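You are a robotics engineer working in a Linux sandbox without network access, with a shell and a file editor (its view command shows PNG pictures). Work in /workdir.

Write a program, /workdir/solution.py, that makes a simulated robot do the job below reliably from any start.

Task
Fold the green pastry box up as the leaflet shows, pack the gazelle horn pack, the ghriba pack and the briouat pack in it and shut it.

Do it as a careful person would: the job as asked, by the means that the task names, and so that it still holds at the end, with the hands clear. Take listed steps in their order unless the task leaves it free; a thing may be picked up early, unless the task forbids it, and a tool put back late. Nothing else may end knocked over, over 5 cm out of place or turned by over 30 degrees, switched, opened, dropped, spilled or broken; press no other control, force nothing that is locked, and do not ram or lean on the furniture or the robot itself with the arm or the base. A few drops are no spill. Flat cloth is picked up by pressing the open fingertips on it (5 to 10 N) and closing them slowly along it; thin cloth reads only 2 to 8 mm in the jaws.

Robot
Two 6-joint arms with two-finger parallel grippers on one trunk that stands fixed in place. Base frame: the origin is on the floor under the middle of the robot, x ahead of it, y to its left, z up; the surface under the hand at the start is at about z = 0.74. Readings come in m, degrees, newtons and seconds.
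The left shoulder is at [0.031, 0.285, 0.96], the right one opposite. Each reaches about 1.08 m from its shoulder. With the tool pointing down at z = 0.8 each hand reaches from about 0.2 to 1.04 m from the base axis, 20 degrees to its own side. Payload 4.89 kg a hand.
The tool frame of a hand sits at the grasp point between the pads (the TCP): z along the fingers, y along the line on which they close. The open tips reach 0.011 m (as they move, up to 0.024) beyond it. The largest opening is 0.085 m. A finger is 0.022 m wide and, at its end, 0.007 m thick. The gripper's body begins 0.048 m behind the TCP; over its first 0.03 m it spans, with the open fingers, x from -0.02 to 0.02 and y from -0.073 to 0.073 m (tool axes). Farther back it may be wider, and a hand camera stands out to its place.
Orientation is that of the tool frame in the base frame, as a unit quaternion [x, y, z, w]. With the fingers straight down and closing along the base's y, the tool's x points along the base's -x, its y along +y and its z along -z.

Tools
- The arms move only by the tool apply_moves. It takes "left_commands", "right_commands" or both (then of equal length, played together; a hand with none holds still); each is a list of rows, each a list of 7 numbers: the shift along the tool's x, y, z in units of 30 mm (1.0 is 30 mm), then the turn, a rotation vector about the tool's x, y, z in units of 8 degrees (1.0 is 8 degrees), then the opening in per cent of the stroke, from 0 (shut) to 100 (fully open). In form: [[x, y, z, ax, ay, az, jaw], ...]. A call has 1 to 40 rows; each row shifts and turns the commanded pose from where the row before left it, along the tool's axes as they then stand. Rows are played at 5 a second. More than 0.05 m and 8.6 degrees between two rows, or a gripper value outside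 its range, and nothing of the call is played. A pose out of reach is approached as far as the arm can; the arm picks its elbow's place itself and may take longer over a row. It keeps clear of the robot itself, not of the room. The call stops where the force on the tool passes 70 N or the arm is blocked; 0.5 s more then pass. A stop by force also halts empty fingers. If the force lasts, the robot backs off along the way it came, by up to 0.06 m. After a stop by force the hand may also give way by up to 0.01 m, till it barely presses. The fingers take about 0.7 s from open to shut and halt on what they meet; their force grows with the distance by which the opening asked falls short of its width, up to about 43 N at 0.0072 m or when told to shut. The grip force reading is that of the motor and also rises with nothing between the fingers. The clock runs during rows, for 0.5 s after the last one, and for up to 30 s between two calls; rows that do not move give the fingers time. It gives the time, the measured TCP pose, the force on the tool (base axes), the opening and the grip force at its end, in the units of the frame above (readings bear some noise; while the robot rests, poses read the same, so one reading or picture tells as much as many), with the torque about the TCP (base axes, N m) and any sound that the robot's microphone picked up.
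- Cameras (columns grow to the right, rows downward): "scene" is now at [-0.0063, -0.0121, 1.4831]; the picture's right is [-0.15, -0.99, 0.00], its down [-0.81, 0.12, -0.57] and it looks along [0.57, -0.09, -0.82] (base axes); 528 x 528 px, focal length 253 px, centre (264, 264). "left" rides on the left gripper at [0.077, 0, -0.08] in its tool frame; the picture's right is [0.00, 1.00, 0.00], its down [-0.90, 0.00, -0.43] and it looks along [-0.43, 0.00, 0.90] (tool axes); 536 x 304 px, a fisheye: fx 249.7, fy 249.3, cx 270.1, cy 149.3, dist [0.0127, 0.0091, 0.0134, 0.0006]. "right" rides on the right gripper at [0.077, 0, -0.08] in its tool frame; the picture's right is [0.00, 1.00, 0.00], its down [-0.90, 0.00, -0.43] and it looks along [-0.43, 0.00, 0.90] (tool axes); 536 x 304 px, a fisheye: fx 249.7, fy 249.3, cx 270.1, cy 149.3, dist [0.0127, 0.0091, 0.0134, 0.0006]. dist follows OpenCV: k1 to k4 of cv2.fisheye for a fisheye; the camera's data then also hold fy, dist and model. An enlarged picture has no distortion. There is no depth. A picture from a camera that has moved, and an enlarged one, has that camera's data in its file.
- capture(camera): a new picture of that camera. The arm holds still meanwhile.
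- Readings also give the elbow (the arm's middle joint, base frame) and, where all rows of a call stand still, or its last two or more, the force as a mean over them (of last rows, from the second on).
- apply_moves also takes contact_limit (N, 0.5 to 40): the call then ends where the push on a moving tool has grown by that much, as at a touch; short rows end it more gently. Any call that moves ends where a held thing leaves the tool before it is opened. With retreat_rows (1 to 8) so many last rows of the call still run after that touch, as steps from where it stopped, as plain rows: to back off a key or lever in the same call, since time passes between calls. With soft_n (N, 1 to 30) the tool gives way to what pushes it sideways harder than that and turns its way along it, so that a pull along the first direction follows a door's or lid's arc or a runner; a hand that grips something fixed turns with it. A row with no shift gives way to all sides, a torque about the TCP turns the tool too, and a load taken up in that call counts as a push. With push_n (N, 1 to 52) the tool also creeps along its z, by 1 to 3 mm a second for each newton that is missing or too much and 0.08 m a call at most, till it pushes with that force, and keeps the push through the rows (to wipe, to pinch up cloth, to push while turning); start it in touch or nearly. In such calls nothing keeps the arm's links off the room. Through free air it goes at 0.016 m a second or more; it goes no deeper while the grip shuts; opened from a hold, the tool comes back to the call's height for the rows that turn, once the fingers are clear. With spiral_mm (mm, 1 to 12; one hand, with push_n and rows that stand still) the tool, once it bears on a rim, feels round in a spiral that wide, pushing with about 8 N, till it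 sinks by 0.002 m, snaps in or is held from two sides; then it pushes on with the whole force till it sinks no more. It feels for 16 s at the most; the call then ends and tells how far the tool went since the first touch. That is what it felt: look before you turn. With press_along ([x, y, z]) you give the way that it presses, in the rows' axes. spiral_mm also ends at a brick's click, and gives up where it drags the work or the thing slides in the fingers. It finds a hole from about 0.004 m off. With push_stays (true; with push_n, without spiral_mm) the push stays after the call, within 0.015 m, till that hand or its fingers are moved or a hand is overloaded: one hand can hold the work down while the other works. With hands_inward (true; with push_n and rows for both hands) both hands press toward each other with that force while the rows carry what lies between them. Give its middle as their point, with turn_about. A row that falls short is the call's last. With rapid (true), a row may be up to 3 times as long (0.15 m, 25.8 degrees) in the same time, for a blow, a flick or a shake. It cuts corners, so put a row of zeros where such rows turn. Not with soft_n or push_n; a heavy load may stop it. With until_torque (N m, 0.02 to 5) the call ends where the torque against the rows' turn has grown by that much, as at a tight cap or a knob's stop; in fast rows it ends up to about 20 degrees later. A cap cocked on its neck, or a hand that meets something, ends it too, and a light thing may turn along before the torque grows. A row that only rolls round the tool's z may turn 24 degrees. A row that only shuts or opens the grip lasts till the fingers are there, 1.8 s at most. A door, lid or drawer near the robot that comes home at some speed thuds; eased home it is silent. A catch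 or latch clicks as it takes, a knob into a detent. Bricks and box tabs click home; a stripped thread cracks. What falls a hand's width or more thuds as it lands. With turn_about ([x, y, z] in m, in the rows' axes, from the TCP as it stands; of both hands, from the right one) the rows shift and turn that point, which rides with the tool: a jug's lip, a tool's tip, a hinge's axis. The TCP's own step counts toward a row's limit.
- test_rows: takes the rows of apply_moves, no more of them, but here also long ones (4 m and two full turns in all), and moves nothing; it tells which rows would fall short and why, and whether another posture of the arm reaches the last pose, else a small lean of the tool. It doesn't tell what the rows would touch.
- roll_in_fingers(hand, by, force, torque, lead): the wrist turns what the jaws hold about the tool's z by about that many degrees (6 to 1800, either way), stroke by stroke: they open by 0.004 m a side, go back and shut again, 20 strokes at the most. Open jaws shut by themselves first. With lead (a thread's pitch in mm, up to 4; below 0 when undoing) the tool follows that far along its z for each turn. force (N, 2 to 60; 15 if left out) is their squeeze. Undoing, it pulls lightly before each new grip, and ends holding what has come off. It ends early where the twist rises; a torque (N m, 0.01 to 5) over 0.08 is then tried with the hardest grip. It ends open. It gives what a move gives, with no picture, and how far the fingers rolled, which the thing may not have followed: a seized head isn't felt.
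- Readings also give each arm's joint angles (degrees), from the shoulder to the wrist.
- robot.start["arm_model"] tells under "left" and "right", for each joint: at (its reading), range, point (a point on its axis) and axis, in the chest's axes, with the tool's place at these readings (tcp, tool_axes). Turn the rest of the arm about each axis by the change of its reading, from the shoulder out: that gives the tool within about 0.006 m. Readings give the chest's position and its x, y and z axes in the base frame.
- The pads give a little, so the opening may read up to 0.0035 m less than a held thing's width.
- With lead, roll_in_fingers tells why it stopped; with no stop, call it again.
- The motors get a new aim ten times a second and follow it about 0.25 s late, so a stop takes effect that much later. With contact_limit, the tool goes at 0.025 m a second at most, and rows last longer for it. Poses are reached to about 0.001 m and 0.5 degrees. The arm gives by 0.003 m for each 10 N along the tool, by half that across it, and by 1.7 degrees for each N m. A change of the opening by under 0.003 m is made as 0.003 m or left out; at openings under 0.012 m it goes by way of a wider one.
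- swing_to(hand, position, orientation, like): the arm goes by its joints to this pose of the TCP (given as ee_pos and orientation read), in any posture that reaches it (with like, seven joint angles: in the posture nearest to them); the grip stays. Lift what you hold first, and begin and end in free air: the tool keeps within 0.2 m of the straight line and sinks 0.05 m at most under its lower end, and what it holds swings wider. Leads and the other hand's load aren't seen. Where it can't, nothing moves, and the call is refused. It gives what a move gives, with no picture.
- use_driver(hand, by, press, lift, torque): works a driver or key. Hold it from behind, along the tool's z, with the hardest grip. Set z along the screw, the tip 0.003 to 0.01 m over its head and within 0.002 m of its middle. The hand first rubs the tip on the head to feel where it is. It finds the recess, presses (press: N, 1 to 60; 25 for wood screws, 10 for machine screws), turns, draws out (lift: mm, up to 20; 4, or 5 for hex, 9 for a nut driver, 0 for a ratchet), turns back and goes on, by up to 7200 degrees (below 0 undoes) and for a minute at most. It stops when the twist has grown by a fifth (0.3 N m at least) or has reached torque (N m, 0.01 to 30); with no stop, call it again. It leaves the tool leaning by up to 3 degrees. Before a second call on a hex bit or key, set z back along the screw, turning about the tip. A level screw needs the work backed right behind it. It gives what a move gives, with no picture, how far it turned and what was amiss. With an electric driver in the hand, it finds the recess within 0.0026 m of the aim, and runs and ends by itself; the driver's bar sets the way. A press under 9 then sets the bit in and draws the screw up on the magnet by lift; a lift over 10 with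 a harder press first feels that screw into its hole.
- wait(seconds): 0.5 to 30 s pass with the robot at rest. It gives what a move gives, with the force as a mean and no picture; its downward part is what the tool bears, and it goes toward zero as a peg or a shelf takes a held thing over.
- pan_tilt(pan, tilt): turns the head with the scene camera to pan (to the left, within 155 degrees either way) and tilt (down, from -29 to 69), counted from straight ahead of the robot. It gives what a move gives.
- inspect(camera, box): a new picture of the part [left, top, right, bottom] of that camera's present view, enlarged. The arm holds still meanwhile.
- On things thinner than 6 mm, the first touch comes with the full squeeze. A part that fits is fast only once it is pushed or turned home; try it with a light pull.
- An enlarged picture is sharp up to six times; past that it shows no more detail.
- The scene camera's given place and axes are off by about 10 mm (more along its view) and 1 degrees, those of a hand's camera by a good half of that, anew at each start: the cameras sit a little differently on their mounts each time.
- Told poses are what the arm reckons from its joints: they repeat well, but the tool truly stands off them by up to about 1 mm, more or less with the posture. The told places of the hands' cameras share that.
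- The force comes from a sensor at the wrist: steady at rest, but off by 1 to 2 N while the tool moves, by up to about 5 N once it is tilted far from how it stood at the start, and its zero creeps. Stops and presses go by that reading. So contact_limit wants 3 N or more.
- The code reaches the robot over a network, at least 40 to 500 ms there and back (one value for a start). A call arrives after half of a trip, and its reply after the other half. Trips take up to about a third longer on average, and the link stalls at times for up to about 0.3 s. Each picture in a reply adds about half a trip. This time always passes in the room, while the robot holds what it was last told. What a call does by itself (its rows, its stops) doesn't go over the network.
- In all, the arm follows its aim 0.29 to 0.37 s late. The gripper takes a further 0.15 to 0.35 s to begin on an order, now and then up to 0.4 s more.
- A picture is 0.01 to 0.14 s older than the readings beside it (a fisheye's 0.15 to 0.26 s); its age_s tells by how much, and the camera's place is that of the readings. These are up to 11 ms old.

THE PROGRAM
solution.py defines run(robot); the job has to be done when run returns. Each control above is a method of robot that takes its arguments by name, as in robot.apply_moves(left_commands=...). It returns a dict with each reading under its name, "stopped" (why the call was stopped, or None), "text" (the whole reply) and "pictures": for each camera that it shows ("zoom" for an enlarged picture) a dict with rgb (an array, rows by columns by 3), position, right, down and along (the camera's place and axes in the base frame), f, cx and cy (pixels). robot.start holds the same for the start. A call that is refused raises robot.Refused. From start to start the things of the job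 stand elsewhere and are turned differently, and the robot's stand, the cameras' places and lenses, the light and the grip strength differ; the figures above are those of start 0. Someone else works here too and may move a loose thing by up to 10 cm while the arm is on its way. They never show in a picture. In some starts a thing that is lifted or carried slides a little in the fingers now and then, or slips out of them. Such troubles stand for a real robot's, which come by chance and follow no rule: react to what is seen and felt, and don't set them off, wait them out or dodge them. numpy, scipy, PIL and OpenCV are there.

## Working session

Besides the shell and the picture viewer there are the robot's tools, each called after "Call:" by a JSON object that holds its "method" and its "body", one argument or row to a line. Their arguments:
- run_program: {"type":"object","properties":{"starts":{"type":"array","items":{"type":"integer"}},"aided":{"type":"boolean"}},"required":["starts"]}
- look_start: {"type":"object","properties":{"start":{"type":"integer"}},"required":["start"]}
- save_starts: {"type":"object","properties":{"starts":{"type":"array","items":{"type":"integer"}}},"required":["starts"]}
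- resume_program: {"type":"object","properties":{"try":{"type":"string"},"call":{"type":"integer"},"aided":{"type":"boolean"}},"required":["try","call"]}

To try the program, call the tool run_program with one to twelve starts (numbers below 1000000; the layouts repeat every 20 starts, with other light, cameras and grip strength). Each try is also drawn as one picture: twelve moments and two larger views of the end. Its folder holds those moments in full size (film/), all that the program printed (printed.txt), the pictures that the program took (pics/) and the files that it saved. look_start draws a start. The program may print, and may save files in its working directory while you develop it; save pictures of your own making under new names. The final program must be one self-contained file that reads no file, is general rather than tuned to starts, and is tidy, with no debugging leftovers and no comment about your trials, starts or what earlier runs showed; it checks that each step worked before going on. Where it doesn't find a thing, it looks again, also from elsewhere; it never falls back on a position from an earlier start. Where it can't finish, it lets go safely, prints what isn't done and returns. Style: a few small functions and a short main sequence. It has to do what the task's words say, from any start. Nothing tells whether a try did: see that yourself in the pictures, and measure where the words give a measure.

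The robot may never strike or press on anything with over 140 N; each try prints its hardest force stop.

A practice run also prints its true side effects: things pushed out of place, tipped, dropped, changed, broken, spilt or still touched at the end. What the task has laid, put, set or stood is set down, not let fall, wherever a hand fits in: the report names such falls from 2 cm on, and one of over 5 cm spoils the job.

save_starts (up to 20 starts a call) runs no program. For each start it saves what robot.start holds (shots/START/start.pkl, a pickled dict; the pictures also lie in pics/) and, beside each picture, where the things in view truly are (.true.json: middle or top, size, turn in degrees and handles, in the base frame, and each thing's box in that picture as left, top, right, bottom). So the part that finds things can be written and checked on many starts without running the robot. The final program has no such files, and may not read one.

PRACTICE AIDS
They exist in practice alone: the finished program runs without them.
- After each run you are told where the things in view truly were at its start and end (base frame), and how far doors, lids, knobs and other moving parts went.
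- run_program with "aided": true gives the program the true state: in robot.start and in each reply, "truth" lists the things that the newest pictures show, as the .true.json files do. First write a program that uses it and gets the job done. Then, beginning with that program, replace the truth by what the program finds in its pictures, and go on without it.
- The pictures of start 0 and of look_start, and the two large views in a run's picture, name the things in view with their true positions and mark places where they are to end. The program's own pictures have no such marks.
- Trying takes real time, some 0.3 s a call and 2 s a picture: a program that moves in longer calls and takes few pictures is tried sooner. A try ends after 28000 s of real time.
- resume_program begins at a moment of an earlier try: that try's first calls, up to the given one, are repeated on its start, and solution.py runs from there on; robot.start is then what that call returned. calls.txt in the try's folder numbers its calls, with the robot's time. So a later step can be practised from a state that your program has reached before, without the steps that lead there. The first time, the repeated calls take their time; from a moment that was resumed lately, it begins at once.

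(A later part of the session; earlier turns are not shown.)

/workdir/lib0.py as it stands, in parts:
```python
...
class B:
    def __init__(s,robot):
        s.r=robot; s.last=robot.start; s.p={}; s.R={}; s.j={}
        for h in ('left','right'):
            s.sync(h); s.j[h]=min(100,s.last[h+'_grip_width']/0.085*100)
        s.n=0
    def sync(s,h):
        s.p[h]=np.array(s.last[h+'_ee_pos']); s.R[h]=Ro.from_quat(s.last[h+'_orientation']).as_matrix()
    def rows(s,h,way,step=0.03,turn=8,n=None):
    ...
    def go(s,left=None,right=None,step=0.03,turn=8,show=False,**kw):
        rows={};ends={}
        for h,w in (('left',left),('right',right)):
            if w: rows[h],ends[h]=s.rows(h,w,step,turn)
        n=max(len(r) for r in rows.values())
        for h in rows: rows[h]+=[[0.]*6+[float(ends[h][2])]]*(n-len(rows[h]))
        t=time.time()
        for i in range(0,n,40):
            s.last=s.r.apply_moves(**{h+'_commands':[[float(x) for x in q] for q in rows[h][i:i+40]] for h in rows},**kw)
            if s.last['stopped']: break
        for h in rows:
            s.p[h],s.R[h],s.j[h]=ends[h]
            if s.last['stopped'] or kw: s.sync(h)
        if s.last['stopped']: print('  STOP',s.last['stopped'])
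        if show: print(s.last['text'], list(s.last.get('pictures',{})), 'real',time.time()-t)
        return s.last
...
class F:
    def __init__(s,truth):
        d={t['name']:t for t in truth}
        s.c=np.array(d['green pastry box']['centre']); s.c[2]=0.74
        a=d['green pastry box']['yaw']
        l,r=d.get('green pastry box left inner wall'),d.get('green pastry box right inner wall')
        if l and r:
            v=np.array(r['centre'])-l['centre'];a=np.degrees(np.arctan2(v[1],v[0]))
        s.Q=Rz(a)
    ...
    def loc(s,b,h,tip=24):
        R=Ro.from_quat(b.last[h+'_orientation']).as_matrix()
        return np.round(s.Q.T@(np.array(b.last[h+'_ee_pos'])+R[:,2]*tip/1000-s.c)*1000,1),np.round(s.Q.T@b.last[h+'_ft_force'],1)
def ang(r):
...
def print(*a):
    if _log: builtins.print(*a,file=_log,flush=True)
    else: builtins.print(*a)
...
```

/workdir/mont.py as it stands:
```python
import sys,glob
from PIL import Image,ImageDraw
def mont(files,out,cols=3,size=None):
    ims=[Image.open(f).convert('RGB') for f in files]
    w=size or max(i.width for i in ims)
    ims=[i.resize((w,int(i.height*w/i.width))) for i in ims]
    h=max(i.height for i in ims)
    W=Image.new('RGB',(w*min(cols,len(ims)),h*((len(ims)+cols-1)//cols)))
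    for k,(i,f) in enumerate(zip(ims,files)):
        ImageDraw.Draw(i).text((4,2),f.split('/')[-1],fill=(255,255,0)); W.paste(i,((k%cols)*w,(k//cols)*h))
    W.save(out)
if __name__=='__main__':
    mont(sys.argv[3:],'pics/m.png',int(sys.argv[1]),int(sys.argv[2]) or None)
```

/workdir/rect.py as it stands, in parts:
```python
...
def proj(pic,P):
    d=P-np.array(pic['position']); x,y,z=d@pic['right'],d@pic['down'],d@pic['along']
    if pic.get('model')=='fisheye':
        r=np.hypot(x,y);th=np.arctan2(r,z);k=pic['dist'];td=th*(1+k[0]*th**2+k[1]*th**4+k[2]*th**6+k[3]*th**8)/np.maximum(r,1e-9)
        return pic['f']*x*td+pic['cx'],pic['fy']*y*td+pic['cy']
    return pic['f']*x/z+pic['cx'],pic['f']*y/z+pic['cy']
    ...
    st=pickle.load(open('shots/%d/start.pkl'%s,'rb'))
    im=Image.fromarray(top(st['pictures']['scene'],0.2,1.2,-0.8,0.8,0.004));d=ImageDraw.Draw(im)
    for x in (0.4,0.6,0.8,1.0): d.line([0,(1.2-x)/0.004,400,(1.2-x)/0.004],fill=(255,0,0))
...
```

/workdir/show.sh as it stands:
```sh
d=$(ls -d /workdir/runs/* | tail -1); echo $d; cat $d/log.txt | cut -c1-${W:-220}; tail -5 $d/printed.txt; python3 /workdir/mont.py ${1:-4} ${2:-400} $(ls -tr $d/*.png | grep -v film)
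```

View /workdir/pics/all.png

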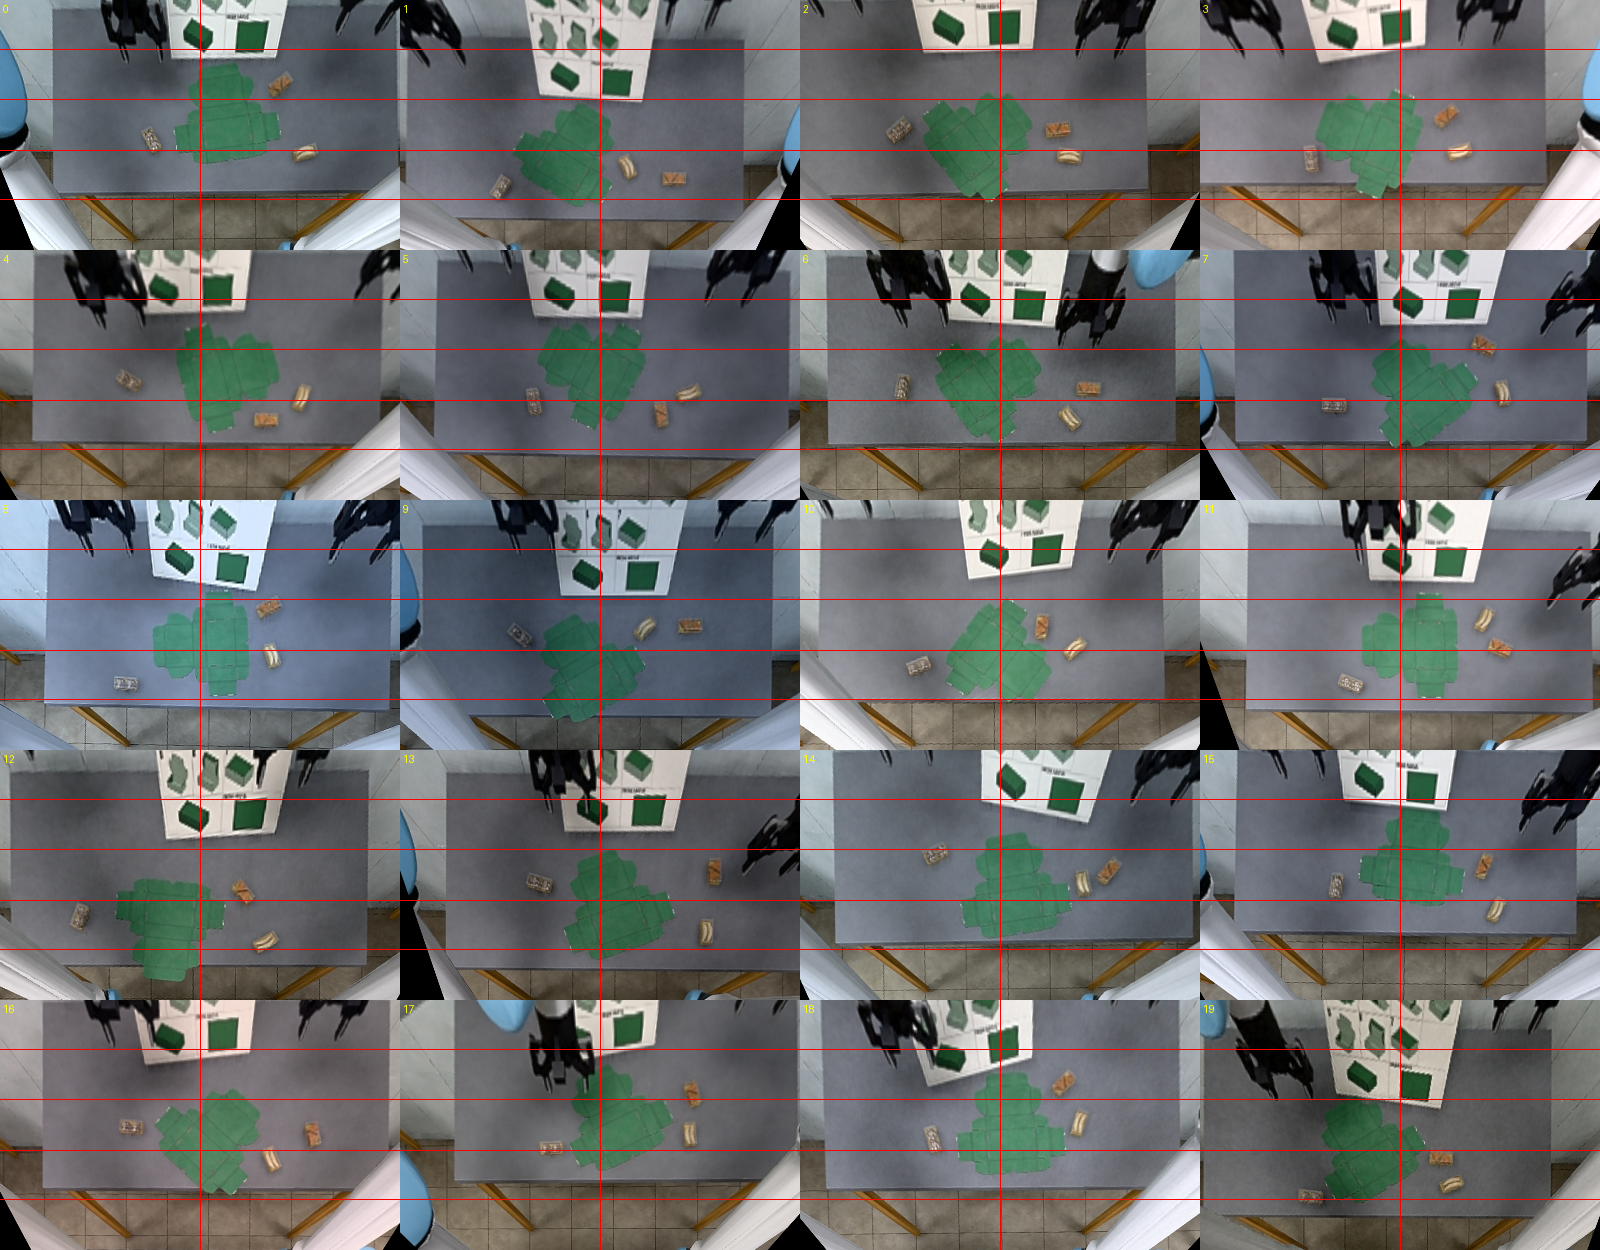

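```bash
cd /workdir
cat > core.py <<'E'
import numpy as np
from scipy.spatial.transform import Rotation

HANDS = ('left', 'right')
UP = np.array([0., 0., 1.])


def rot(axis, degrees):
    axis = np.eye(3)['xyz'.index(axis)] if isinstance(axis, str) else np.asarray(axis, float)
    return Rotation.from_rotvec(axis * np.radians(degrees)).as_matrix()


def heading(degrees):
    return np.array([np.cos(np.radians(degrees)), np.sin(np.radians(degrees)), 0.])


def bearing(v):
    return np.degrees(np.arctan2(v[1], v[0]))


def wrap(degrees):
    return (degrees + 180) % 360 - 180


def attitude(camera, lean=0, toward=0):
    """Fingers down, the hand camera on the side `camera`, the wrist leant over to the side `toward`."""
    x = heading(camera)
    return rot(heading(toward + 90), lean) @ np.column_stack([x, np.cross(-UP, x), -UP])


def finger_length(gap):
    return np.sqrt(57.15 ** 2 - (gap / 2 - 6.2) ** 2) - 32.8


class Pose:
    def __init__(self, p, R, gap):
        self.p, self.R, self.gap = np.array(p, float), R, gap

    def moved(self, shift):
        return Pose(self.p + shift, self.R, self.gap)

    def with_gap(self, gap):
        return Pose(self.p, self.R, gap)


class Frame:
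    def __init__(self, x, y, yaw, z=740.):
        self.o, self.yaw, self.R = np.array([x, y, z], float), yaw, rot('z', yaw)

    def point(self, p):
        return self.o + self.R @ np.asarray(p, float)

    def local(self, p):
        return self.R.T @ (p - self.o)

    def pose(self, p, R, gap=0, at=(0, 0, 0)):
        R = self.R @ R
        return Pose(self.point(p) - R @ (np.array(at) + [0, 0, finger_length(gap)]), R, gap)


class Trouble(Exception):
    pass


class Arms:
    def __init__(self, robot):
        self.robot, self.reply, self.aim = robot, robot.start, {}
        for hand in HANDS:
            self.aim[hand] = self.measured(hand)

    def measured(self, hand):
        r = self.reply
        return Pose(np.array(r[hand + '_ee_pos']) * 1000, Rotation.from_quat(r[hand + '_orientation']).as_matrix(),
                    min(85., r[hand + '_grip_width'] * 1000))

    def tip(self, hand, at=(0, 0, 0)):
        m = self.measured(hand)
        return m.p + m.R @ (np.array(at) + [0, 0, finger_length(m.gap)])

    def force(self, hand):
        return np.array(self.reply[hand + '_ft_force'])

    def rows(self, hand, path, step, turn):
        at, rows = self.aim[hand], []
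        for goal in path:
            spin = Rotation.from_matrix(at.R.T @ goal.R).as_rotvec(degrees=True)
            n = int(max(np.linalg.norm(goal.p - at.p) / step, np.linalg.norm(spin) / turn) - 1e-6) + 1
            for i in range(n):
                R = at.R @ Rotation.from_rotvec(spin * i / n, degrees=True).as_matrix()
                row = [*(R.T @ (goal.p - at.p) / n / 30), *(spin / n / 8), np.clip(goal.gap / .85, 0, 100)]
                rows.append([float(v) for v in row])
            at = goal
        return rows

    def move(self, paths, step=40, turn=8, **options):
        rows = {hand: self.rows(hand, path, step, turn) for hand, path in paths.items()}
        count = max(map(len, rows.values()))
        for r in rows.values():
            r += [[0.] * 6 + r[-1][6:]] * (count - len(r))
        for i in range(0, count, 40):
            self.reply = self.robot.apply_moves(**{h + '_commands': r[i:i + 40] for h, r in rows.items()}, **options)
            short = 'out of reach' in self.reply['text']
            if self.reply['stopped'] or short:
                break
        for hand, path in paths.items():
            if self.reply['stopped'] or short or 'push_n' in options:
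                self.aim[hand] = self.measured(hand).with_gap(path[-1].gap)
            else:
                self.aim[hand] = path[-1]
        if short or (self.reply['stopped'] and 'contact_limit' not in options):
            raise Trouble(self.reply['stopped'] or [l for l in self.reply['text'].split('\n') if 'out of reach' in l][0])
        return bool(self.reply['stopped'])

    def go(self, hand, *path, **options):
        return self.move({hand: path}, **options)

    def shift(self, hand, by, **options):
        return self.go(hand, self.aim[hand].moved(np.asarray(by, float)), **options)

    def jaws(self, hand, gap):
        self.go(hand, self.aim[hand].with_gap(gap))
        return self.measured(hand).gap

    def feel(self, hand, way, newtons=3.5, step=2):
        return self.shift(hand, way, step=step, contact_limit=newtons)

    def split(self, hand, pose):
        """A pose's lean (as a rotation vector) and its turn, counted from the camera facing the arm's foot."""
        z = -pose.R[:, 2]
        axis = np.cross(UP, z)
        lean = axis / max(np.linalg.norm(axis), 1e-9) * np.arccos(np.clip(z[2], -1, 1))
        camera = bearing(Rotation.from_rotvec(-lean).apply(pose.R[:, 0]))
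        home = bearing(np.array([60, 420 if hand == 'left' else -420, 0]) - pose.p - 242 * z) + (-12 if hand == 'right' else 12)
        return lean, home + wrap(camera - home) + (360 if home < 0 else 0)

    def route(self, hand, goal, height):
        """Up, over at `height` (of the TCP) while turning the way that the wrist allows, and down."""
        start = self.aim[hand]
        (l0, c0), (l1, c1) = self.split(hand, start), self.split(hand, goal)
        a, b = start.p.copy(), goal.p.copy()
        a[2], b[2] = max(a[2], height), max(b[2], height)
        n = int(max(np.linalg.norm(b - a) / 45, np.hypot(c1 - c0, np.degrees(np.linalg.norm(l1 - l0))) / 7.5)) + 1
        path = [Pose(a, start.R, start.gap)]
        for t in np.arange(1, n + 1) / n:
            R = Rotation.from_rotvec(l0 + t * (l1 - l0)).as_matrix() @ attitude(c0 + t * (c1 - c0))
            path.append(Pose(a + t * (b - a), R, goal.gap))
        return path + [goal]

    def travel(self, height, **goals):
        self.move({hand: self.route(hand, goal, height) for hand, goal in goals.items()}, step=46, turn=8.4)
        for hand in goals:
            now, aim = self.measured(hand), self.aim[hand]
            if np.linalg.norm(now.p - aim.p) > 1.5:
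                self.aim[hand] = now.with_gap(aim.gap)
                self.go(hand, aim)
E
cat > dev.py <<'E'
import builtins,os,pickle,json,traceback,numpy as np
from PIL import Image
from core import *
np.set_printoptions(suppress=True,precision=1,linewidth=200)
_log=open('log.txt','a') if 'runs' in os.getcwd() else None
def log(*a): builtins.print(*a,file=_log,flush=True)
def proj(pic,P):
    d=P/1000-np.array(pic['position']); x,y,z=d@pic['right'],d@pic['down'],d@pic['along']
    return pic['f']*x/z+pic['cx'],pic['f']*y/z+pic['cy']
def ang(truth):
    o=[]
    for t in truth:
        n=t['name'].replace('green pastry box','').strip()
        if 'now' in t:
            if abs(t['now'])>1.5: o.append('%s=%.0f'%(''.join(w[0] for w in n.split()).upper(),t['now']))
        elif n=='': o.append('!box(%.0f,%.0f,%.0f,%.0f,t%s)'%(*np.array(t['centre'])*1000,t['yaw'],t['tilt']))
    return ' '.join(sorted(o))
def tframe(truth):
    d={t['name'].replace('green pastry box','').strip():t for t in truth}
    c=np.array(d['']['centre'])*1000; a=d['']['yaw']; num=den=0
    for k,p in (('left inner wall',-158),('right inner wall',158),('left wall top',-151),('right wall top',151),('left outer wall',-98),('right outer wall',98)):
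        if k in d:
            v=(np.array(d[k]['pivot'])*1000-c); w=np.hypot(*v[:2])**2
            if w>80**2: num+=w*wrap(bearing(v*np.sign(p))-a); den+=w
    return Frame(c[0],c[1],a+(np.clip(num/den,-.5,.5) if den else 0))
class Dev:
    def __init__(s,arms,scene=None):
        s.a=arms;s.r=arms.robot;s.n=0;s.f=None
        s.pic=scene
    def look(s,name=None,at=(0,0,30),size=230):
        if s.pic is None:
            r=s.r.capture(camera='scene'); s.pic=r['pictures']['scene']; s.f=tframe(r['truth'])
        u,v=proj(s.pic,s.f.point(at)); w=size*s.pic['f']/900
        r=s.r.inspect(camera='scene',box=[int(max(0,u-w)),int(max(0,v-w)),int(u+w),int(v+w)])
        s.truth=r.get('truth',[])
        if any(t['name']=='green pastry box' for t in s.truth): s.f=tframe(s.truth)
        if name:
            Image.fromarray(r['pictures']['zoom']['rgb']).save('%02d_%s.png'%(s.n,name)); s.n+=1
        return s.f
    def rep(s,name,hand=None,pic=True,tool=(0,0,0),**kw):
        if pic: s.look(name,**kw)
        log('%s t=%.0f'%(name,s.a.reply['t']),*([s.f.local(s.a.tip(hand,tool)),s.f.R.T@s.a.force(hand)] if hand else []),ang(s.truth) if pic else '')
        return s.f
    def cam(s,name,hand,box=None):
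        r=s.r.inspect(camera=hand,box=box) if box else s.r.capture(camera=hand)
        p=r['pictures']['zoom' if box else hand]; Image.fromarray(p['rgb']).save('%02d_%s.png'%(s.n,name)); s.n+=1
        log(name,ang(r.get('truth',[]))); return r
def guarded(fn):
    def run(robot):
        try: fn(robot)
        except Exception: log(traceback.format_exc()[-700:])
    return run
E
cat > solution.py <<'E'
import sys; sys.path.insert(0,'/workdir')
from dev import *
@guarded
def run(robot):
    a=Arms(robot); d=Dev(a); robot.pan_tilt(pan=-5,tilt=55); f=d.look()
    H,W='left','right'
    RH=attitude(135,32,135); RW=attitude(-90); face=(-11,0,0)
    X=-25
    a.travel(860,left=f.pose((-15,40,20),RH,70),right=f.pose((X,-120,8),RW,0,face))
    a.feel(H,(0,0,-20),5); a.shift(H,(0,0,-9),step=3); d.rep('hold',H)
    a.feel(W,(0,0,-12),3); d.rep('table',W,0,face)
    a.feel(W,f.R@[0,14,0],4); d.rep('edge',W,0,face)
    p=f.local(a.tip(W,face)); r=53-4.5
    arc=lambda t: f.pose((X,p[1]+53-r*np.cos(np.radians(t)),p[2]+53*np.sin(np.radians(t))),RW,0,face)
    a.go(W,arc(0)); d.rep('pre',W,0,face)
    a.go(W,*[arc(t) for t in (4,9,15,22,30,38,45)]); d.rep('45',W,1,face)
    a.shift(W,f.R@[0,-25,0],step=10); d.rep('rel',W,1,face)
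E
```

```text
(no output)
```

Call:
{"method": "run_program", "body": {
  "starts": [18],
  "aided": true
}}

```text
start 18: the program ran to its end; ended at 22 s after 14 calls; force stops 0; side effects: feast box is still touched; feast box back is still touched; picture: runs/015_start18/film.png
truly, at the start (base frame, m): green pastry box middle [0.596, -0.073, 0.741], turned -87.0 degrees; gazelle horn pack middle [0.672, -0.34, 0.749], turned -107.0 degrees; green pastry box inside top [0.599, -0.073, 0.743], turned -87.0 degrees; ghriba pack middle [0.608, 0.231, 0.749], turned -75.0 degrees; briouat pack middle [0.824, -0.28, 0.749], turned 44.0 degrees; green pastry box left inner wall middle [0.585, 0.111, 0.741], turned to 0.0 degrees (shut 90.0, open 0.0); green pastry box left wall top middle [0.587, 0.081, 0.741], turned to 0.0 degrees (shut 90.0, open 0.0); green pastry box left outer wall middle [0.588, 0.052, 0.741], turned to -0.0 degrees (shut 90.0, open 0.0); green pastry box left front ear middle [0.505, 0.043, 0.741], turned to -0.0 degrees (shut 90.0, open 0.0); green pastry box left back ear middle [0.673, 0.052, 0.741], turned to 0.0 degrees (shut 90.0, open 0.0); green pastry box right inner wall middle [0.606, -0.257, 0.741], turned to 0.0 degrees (shut 90.0, open 0.0); green pastry box right wall top middle [0.604, -0.228, 0.741], turned to 0.0 degrees (shut 90.0, open 0.0); green pastry box right back ear middle [0.686, -0.189, 0.741], turned to 0.0 degrees (shut 90.0, open 0.0); green pastry box right outer wall middle [0.603, -0.198, 0.741], turned to -0.0 degrees (shut 90.0, open 0.0); green pastry box right lid wing middle [0.772, -0.17, 0.741], turned to 0.0 degrees (shut 90.0, open 0.0); green pastry box left lid wing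 middle [0.76, 0.043, 0.741], turned to 0.0 degrees (shut 90.0, open 0.0)
truly, at the end (base frame, m): green pastry box middle [0.599, -0.074, 0.742], turned -87.0 degrees; gazelle horn pack middle [0.672, -0.34, 0.749], turned -107.0 degrees; green pastry box inside top [0.603, -0.074, 0.743], turned -87.0 degrees; ghriba pack middle [0.608, 0.231, 0.749], turned -75.0 degrees; briouat pack middle [0.824, -0.28, 0.749], turned 44.0 degrees; green pastry box back wall middle [0.684, -0.069, 0.741], turned to 0.0 degrees (shut 90.0, open 0.0); green pastry box front wall middle [0.514, -0.078, 0.742], turned to -0.0 degrees (shut 90.0, open 0.0); green pastry box left back ear middle [0.676, 0.051, 0.742], turned to 0.0 degrees (shut 90.0, open 0.0); green pastry box left outer wall middle [0.592, 0.051, 0.742], turned to 0.0 degrees (shut 90.0, open 0.0); green pastry box left front ear middle [0.508, 0.042, 0.742], turned to 0.0 degrees (shut 90.0, open 0.0); green pastry box lid middle [0.768, -0.065, 0.742], turned to 0.0 degrees (shut 90.0, open 0.0); green pastry box left wall top middle [0.59, 0.081, 0.742], turned to -0.0 degrees (shut 90.0, open 0.0); green pastry box right back ear middle [0.689, -0.19, 0.742], turned to 0.0 degrees (shut 90.0, open 0.0); green pastry box right outer wall middle [0.605, -0.199, 0.742], turned to 0.0 degrees (shut 90.0, open 0.0); green pastry box left lid wing middle [0.764, 0.042, 0.742], turned to 0.0 degrees (shut 90.0, open 0.0); green pastry box right front ear middle [0.521, -0.199, 0.742], turned to 0.0 degrees (shut 90.0, open 0.0)
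truly, parts that move: green pastry box left inner wall turns from 90 (shut) to 0 (open) degrees: 0 at the start, 0 to 0 on the way, 0 at the end; green pastry box left wall top turns from 90 (shut) to 0 (open) degrees: 0 at the start, 0 to 0 on the way, -0 at the end; green pastry box left outer wall turns from 90 (shut) to 0 (open) degrees: -0 at the start, -0 to -0 on the way, 0 at the end; green pastry box left front ear turns from 90 (shut) to 0 (open) degrees: -0 at the start, -0 to -0 on the way, 0 at the end; green pastry box left back ear turns from 90 (shut) to 0 (open) degrees: 0 at the start, 0 to 0 on the way, 0 at the end; green pastry box right inner wall turns from 90 (shut) to 0 (open) degrees: 0 at the start, 0 to 0 on the way, 0 at the end; green pastry box right wall top turns from 90 (shut) to 0 (open) degrees: 0 at the start, 0 to 0 on the way, 0 at the end; green pastry box right back ear turns from 90 (shut) to 0 (open) degrees: 0 at the start, 0 to 0 on the way, 0 at the end
```

```bash
cd /workdir; W=170 ./show.sh 4 350
```

```text
/workdir/runs/015_start18
hold t=12 [-14.5  40.4   8.4] [ 1.6 -4.4 17.8] !box(596,-73,741,-87,t0)
table t=15 [ -25.  -120.8   -0.3] [-0.2  0.6  1.1] 
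edge t=16 [ -25.4 -113.5   -0.2] [-0.4  0.   0. ] 
pre t=18 [ -24.5 -109.8    0.2] [-0.3 -0.8  0.2] 
45 t=20 [-26.2 -98.1  37. ] [ 0.4 -0.1 -0.4] !box(599,-74,742,-87,t0)
rel t=22 [ -25.4 -122.6   36.6] [0.  0.2 0.9] !box(599,-74,742,-87,t0)
```

```bash
cd /workdir; ls; cat core.py; cat dev.py; cat solution.py; cat show.sh
```

```text
__pycache__
core.py
dev.py
geo.py
lib0.py
mont.py
pics
rect.py
runs
shots
show.sh
solution.py
start0
import numpy as np
from scipy.spatial.transform import Rotation

HANDS = ('left', 'right')
UP = np.array([0., 0., 1.])


def rot(axis, degrees):
    axis = np.eye(3)['xyz'.index(axis)] if isinstance(axis, str) else np.asarray(axis, float)
    return Rotation.from_rotvec(axis * np.radians(degrees)).as_matrix()


def heading(degrees):
    return np.array([np.cos(np.radians(degrees)), np.sin(np.radians(degrees)), 0.])


def bearing(v):
    return np.degrees(np.arctan2(v[1], v[0]))


def wrap(degrees):
    return (degrees + 180) % 360 - 180


def attitude(camera, lean=0, toward=0):
    """Fingers down, the hand camera on the side `camera`, the wrist leant over to the side `toward`."""
    x = heading(camera)
    return rot(heading(toward + 90), lean) @ np.column_stack([x, np.cross(-UP, x), -UP])


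def finger_length(gap):
    return np.sqrt(57.15 ** 2 - (gap / 2 - 6.2) ** 2) - 32.8


class Pose:
    def __init__(self, p, R, gap):
        self.p, self.R, self.gap = np.array(p, float), R, gap

    def moved(self, shift):
        return Pose(self.p + shift, self.R, self.gap)

    def with_gap(self, gap):
        return Pose(self.p, self.R, gap)


class Frame:
    def __init__(self, x, y, yaw, z=740.):
        self.o, self.yaw, self.R = np.array([x, y, z], float), yaw, rot('z', yaw)

    def point(self, p):
        return self.o + self.R @ np.asarray(p, float)

    def local(self, p):
        return self.R.T @ (p - self.o)

    def pose(self, p, R, gap=0, at=(0, 0, 0)):
        R = self.R @ R
        return Pose(self.point(p) - R @ (np.array(at) + [0, 0, finger_length(gap)]), R, gap)


class Trouble(Exception):
    pass


class Arms:
    def __init__(self, robot):
        self.robot, self.reply, self.aim = robot, robot.start, {}
        for hand in HANDS:
            self.aim[hand] = self.measured(hand)

    def measured(self, hand):
        r = self.reply
        return Pose(np.array(r[hand + '_ee_pos']) * 1000, Rotation.from_quat(r[hand + '_orientation']).as_matrix(),
                    min(85., r[hand + '_grip_width'] * 1000))

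    def tip(self, hand, at=(0, 0, 0)):
        m = self.measured(hand)
        return m.p + m.R @ (np.array(at) + [0, 0, finger_length(m.gap)])

    def force(self, hand):
        return np.array(self.reply[hand + '_ft_force'])

    def rows(self, hand, path, step, turn):
        at, rows = self.aim[hand], []
        for goal in path:
            spin = Rotation.from_matrix(at.R.T @ goal.R).as_rotvec(degrees=True)
            n = int(max(np.linalg.norm(goal.p - at.p) / step, np.linalg.norm(spin) / turn) - 1e-6) + 1
            for i in range(n):
                R = at.R @ Rotation.from_rotvec(spin * i / n, degrees=True).as_matrix()
                row = [*(R.T @ (goal.p - at.p) / n / 30), *(spin / n / 8), np.clip(goal.gap / .85, 0, 100)]
                rows.append([float(v) for v in row])
            at = goal
        return rows

    def move(self, paths, step=40, turn=8, **options):
        rows = {hand: self.rows(hand, path, step, turn) for hand, path in paths.items()}
        count = max(map(len, rows.values()))
        for r in rows.values():
            r += [[0.] * 6 + r[-1][6:]] * (count - len(r))
        for i in range(0, count, 40):
            self.reply = self.robot.apply_moves(**{h + '_commands': r[i:i + 40] for h, r in rows.items()}, **options)
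            short = 'out of reach' in self.reply['text']
            if self.reply['stopped'] or short:
                break
        for hand, path in paths.items():
            if self.reply['stopped'] or short or 'push_n' in options:
                self.aim[hand] = self.measured(hand).with_gap(path[-1].gap)
            else:
                self.aim[hand] = path[-1]
        if short or (self.reply['stopped'] and 'contact_limit' not in options):
            raise Trouble(self.reply['stopped'] or [l for l in self.reply['text'].split('\n') if 'out of reach' in l][0])
        return bool(self.reply['stopped'])

    def go(self, hand, *path, **options):
        return self.move({hand: path}, **options)

    def shift(self, hand, by, **options):
        return self.go(hand, self.aim[hand].moved(np.asarray(by, float)), **options)

    def jaws(self, hand, gap):
        self.go(hand, self.aim[hand].with_gap(gap))
        return self.measured(hand).gap

    def feel(self, hand, way, newtons=3.5, step=2):
        return self.shift(hand, way, step=step, contact_limit=newtons)

    def split(self, hand, pose):
        """A pose's lean (as a rotation vector) and its turn, counted from the camera facing the arm's foot."""
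        z = -pose.R[:, 2]
        axis = np.cross(UP, z)
        lean = axis / max(np.linalg.norm(axis), 1e-9) * np.arccos(np.clip(z[2], -1, 1))
        camera = bearing(Rotation.from_rotvec(-lean).apply(pose.R[:, 0]))
        home = bearing(np.array([60, 420 if hand == 'left' else -420, 0]) - pose.p - 242 * z) + (-12 if hand == 'right' else 12)
        return lean, home + wrap(camera - home) + (360 if home < 0 else 0)

    def route(self, hand, goal, height):
        """Up, over at `height` (of the TCP) while turning the way that the wrist allows, and down."""
        start = self.aim[hand]
        (l0, c0), (l1, c1) = self.split(hand, start), self.split(hand, goal)
        a, b = start.p.copy(), goal.p.copy()
        a[2], b[2] = max(a[2], height), max(b[2], height)
        n = int(max(np.linalg.norm(b - a) / 45, np.hypot(c1 - c0, np.degrees(np.linalg.norm(l1 - l0))) / 7.5)) + 1
        path = [Pose(a, start.R, start.gap)]
        for t in np.arange(1, n + 1) / n:
            R = Rotation.from_rotvec(l0 + t * (l1 - l0)).as_matrix() @ attitude(c0 + t * (c1 - c0))
            path.append(Pose(a + t * (b - a), R, goal.gap))
        return path + [goal]

    def travel(self, height, **goals):
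        self.move({hand: self.route(hand, goal, height) for hand, goal in goals.items()}, step=46, turn=8.4)
        for hand in goals:
            now, aim = self.measured(hand), self.aim[hand]
            if np.linalg.norm(now.p - aim.p) > 1.5:
                self.aim[hand] = now.with_gap(aim.gap)
                self.go(hand, aim)
import builtins,os,pickle,json,traceback,numpy as np
from PIL import Image
from core import *
np.set_printoptions(suppress=True,precision=1,linewidth=200)
_log=open('log.txt','a') if 'runs' in os.getcwd() else None
def log(*a): builtins.print(*a,file=_log,flush=True)
def proj(pic,P):
    d=P/1000-np.array(pic['position']); x,y,z=d@pic['right'],d@pic['down'],d@pic['along']
    return pic['f']*x/z+pic['cx'],pic['f']*y/z+pic['cy']
def ang(truth):
    o=[]
    for t in truth:
        n=t['name'].replace('green pastry box','').strip()
        if 'now' in t:
            if abs(t['now'])>1.5: o.append('%s=%.0f'%(''.join(w[0] for w in n.split()).upper(),t['now']))
        elif n=='': o.append('!box(%.0f,%.0f,%.0f,%.0f,t%s)'%(*np.array(t['centre'])*1000,t['yaw'],t['tilt']))
    return ' '.join(sorted(o))
def tframe(truth):
    d={t['name'].replace('green pastry box','').strip():t for t in truth}
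    c=np.array(d['']['centre'])*1000; a=d['']['yaw']; num=den=0
    for k,p in (('left inner wall',-158),('right inner wall',158),('left wall top',-151),('right wall top',151),('left outer wall',-98),('right outer wall',98)):
        if k in d:
            v=(np.array(d[k]['pivot'])*1000-c); w=np.hypot(*v[:2])**2
            if w>80**2: num+=w*wrap(bearing(v*np.sign(p))-a); den+=w
    return Frame(c[0],c[1],a+(np.clip(num/den,-.5,.5) if den else 0))
class Dev:
    def __init__(s,arms,scene=None):
        s.a=arms;s.r=arms.robot;s.n=0;s.f=None
        s.pic=scene
    def look(s,name=None,at=(0,0,30),size=230):
        if s.pic is None:
            r=s.r.capture(camera='scene'); s.pic=r['pictures']['scene']; s.f=tframe(r['truth'])
        u,v=proj(s.pic,s.f.point(at)); w=size*s.pic['f']/900
        r=s.r.inspect(camera='scene',box=[int(max(0,u-w)),int(max(0,v-w)),int(u+w),int(v+w)])
        s.truth=r.get('truth',[])
        if any(t['name']=='green pastry box' for t in s.truth): s.f=tframe(s.truth)
        if name:
            Image.fromarray(r['pictures']['zoom']['rgb']).save('%02d_%s.png'%(s.n,name)); s.n+=1
        return s.f
    def rep(s,name,hand=None,pic=True,tool=(0,0,0),**kw):
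        if pic: s.look(name,**kw)
        log('%s t=%.0f'%(name,s.a.reply['t']),*([s.f.local(s.a.tip(hand,tool)),s.f.R.T@s.a.force(hand)] if hand else []),ang(s.truth) if pic else '')
        return s.f
    def cam(s,name,hand,box=None):
        r=s.r.inspect(camera=hand,box=box) if box else s.r.capture(camera=hand)
        p=r['pictures']['zoom' if box else hand]; Image.fromarray(p['rgb']).save('%02d_%s.png'%(s.n,name)); s.n+=1
        log(name,ang(r.get('truth',[]))); return r
def guarded(fn):
    def run(robot):
        try: fn(robot)
        except Exception: log(traceback.format_exc()[-700:])
    return run
import sys; sys.path.insert(0,'/workdir')
from dev import *
@guarded
def run(robot):
    a=Arms(robot); d=Dev(a); robot.pan_tilt(pan=-5,tilt=55); f=d.look()
    H,W='left','right'
    RH=attitude(135,32,135); RW=attitude(-90); face=(-11,0,0)
    X=-25
    a.travel(860,left=f.pose((-15,40,20),RH,70),right=f.pose((X,-120,8),RW,0,face))
    a.feel(H,(0,0,-20),5); a.shift(H,(0,0,-9),step=3); d.rep('hold',H)
    a.feel(W,(0,0,-12),3); d.rep('table',W,0,face)
    a.feel(W,f.R@[0,14,0],4); d.rep('edge',W,0,face)
    p=f.local(a.tip(W,face)); r=53-4.5
    arc=lambda t: f.pose((X,p[1]+53-r*np.cos(np.radians(t)),p[2]+53*np.sin(np.radians(t))),RW,0,face)
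    a.go(W,arc(0)); d.rep('pre',W,0,face)
    a.go(W,*[arc(t) for t in (4,9,15,22,30,38,45)]); d.rep('45',W,1,face)
    a.shift(W,f.R@[0,-25,0],step=10); d.rep('rel',W,1,face)
d=$(ls -d /workdir/runs/* | tail -1); echo $d; cat $d/log.txt | cut -c1-${W:-220}; tail -5 $d/printed.txt; python3 /workdir/mont.py ${1:-4} ${2:-400} $(ls -tr $d/*.png | grep -v film)
```

View /workdir/start0/pics/000_scene.png

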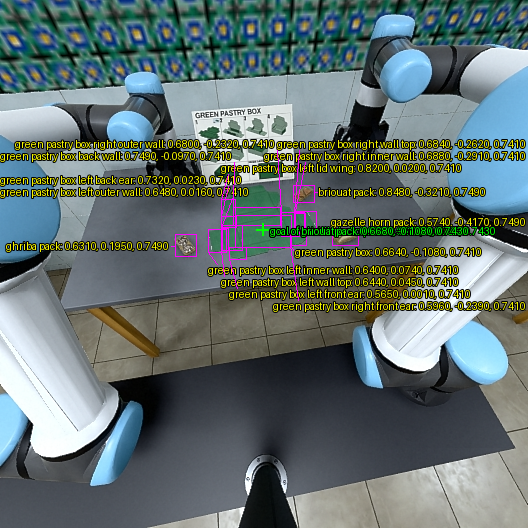

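```bash
cd /workdir; ls -t pics | head -30; ls runs; cat geo.py; cat rect.py; cat mont.py; ls runs/00[1-3]*/ | head -60
```

```text
m.png
all.png
leaf.png
002_start0
003_start0
004_start18
005_start18
006_start18
007_start18
008_start18
009_start18
010_start18
011_start18
012_start18
013_start18
014_start18
015_start18
import json,pickle,numpy as np
from collections import defaultdict
acc=defaultdict(lambda:defaultdict(list))
for s in range(20):
  d={}
  for c in ['scene','left','right']:
    for x in json.load(open('shots/%d/pics/000_%s.true.json'%(s,c)))['things']: d[x['name']]=x
  b=d['green pastry box'];c=np.array(b['centre'])
  # refine yaw
  a=np.radians(b['yaw'])
  if 'green pastry box left inner wall' in d and 'green pastry box right inner wall' in d:
    v=np.array(d['green pastry box right inner wall']['centre'])-d['green pastry box left inner wall']['centre'];a=np.arctan2(v[1],v[0])
  R=np.array([[np.cos(a),-np.sin(a),0],[np.sin(a),np.cos(a),0],[0,0,1]])
  for k,v in d.items():
    if 'box ' in k:
      for f in ('centre','pivot','top'):
        if f in v: acc[k][f].append(R.T@(np.array(v[f])-c)*1000)
      if 'handles' in v: acc[k]['h'].append(R.T@(np.array(v['handles'][0])-c)*1000)
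      if 'axis' in v: acc[k]['axis'].append(R.T@np.array(v['axis']))
      if 'shut_open' in v: acc[k]['so'].append(v['shut_open'])
      if 'now' in v: acc[k]['now'].append([v['now']])
for k,v in acc.items():
  print(k,{f:(np.round(np.mean(x,0),1).tolist()) for f,x in v.items()},len(list(v.values())[0]))
print(set(d))
import pickle,numpy as np,cv2
from PIL import Image,ImageDraw
def proj(pic,P):
    d=P-np.array(pic['position']); x,y,z=d@pic['right'],d@pic['down'],d@pic['along']
    if pic.get('model')=='fisheye':
        r=np.hypot(x,y);th=np.arctan2(r,z);k=pic['dist'];td=th*(1+k[0]*th**2+k[1]*th**4+k[2]*th**6+k[3]*th**8)/np.maximum(r,1e-9)
        return pic['f']*x*td+pic['cx'],pic['fy']*y*td+pic['cy']
    return pic['f']*x/z+pic['cx'],pic['f']*y/z+pic['cy']
def top(pic,x0,x1,y0,y1,res,z=0.74):
    X,Y=np.meshgrid(np.arange(x1,x0,-res),np.arange(y1,y0,-res),indexing='ij')
    u,v=proj(pic,np.stack([X,Y,X*0+z],-1))
    return cv2.remap(pic['rgb'],u.astype('f4'),v.astype('f4'),cv2.INTER_LINEAR)
if __name__=='__main__':
  W=Image.new('RGB',(4*400,5*250))
  for s in range(20):
    st=pickle.load(open('shots/%d/start.pkl'%s,'rb'))
    im=Image.fromarray(top(st['pictures']['scene'],0.2,1.2,-0.8,0.8,0.004));d=ImageDraw.Draw(im)
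    for x in (0.4,0.6,0.8,1.0): d.line([0,(1.2-x)/0.004,400,(1.2-x)/0.004],fill=(255,0,0))
    d.line([200,0,200,250],fill=(255,0,0));d.text((3,3),str(s),fill=(255,255,0))
    W.paste(im,((s%4)*400,(s//4)*250))
  W.save('pics/all.png')
import sys,glob
from PIL import Image,ImageDraw
def mont(files,out,cols=3,size=None):
    ims=[Image.open(f).convert('RGB') for f in files]
    w=size or max(i.width for i in ims)
    ims=[i.resize((w,int(i.height*w/i.width))) for i in ims]
    h=max(i.height for i in ims)
    W=Image.new('RGB',(w*min(cols,len(ims)),h*((len(ims)+cols-1)//cols)))
    for k,(i,f) in enumerate(zip(ims,files)):
        ImageDraw.Draw(i).text((4,2),f.split('/')[-1],fill=(255,255,0)); W.paste(i,((k%cols)*w,(k//cols)*h))
    W.save(out)
if __name__=='__main__':
    mont(sys.argv[3:],'pics/m.png',int(sys.argv[1]),int(sys.argv[2]) or None)
runs/002_start0/:
calls.txt
film
film.png
pics
printed.txt
solution.py
z0.png
z1.png
z2.png
z3.png
z4.png
z5.png

runs/003_start0/:
c0.pkl
c0.png
c1.pkl
c1.png
c2.pkl
c2.png
c3.pkl
c3.png
c4.pkl
c4.png
calls.txt
film
film.png
g0.pkl
g0.png
g1.pkl
g1.png
g2.pkl
g2.png
pics
printed.txt
solution.py
top.pkl
top.png
topz.pkl
topz.png
```

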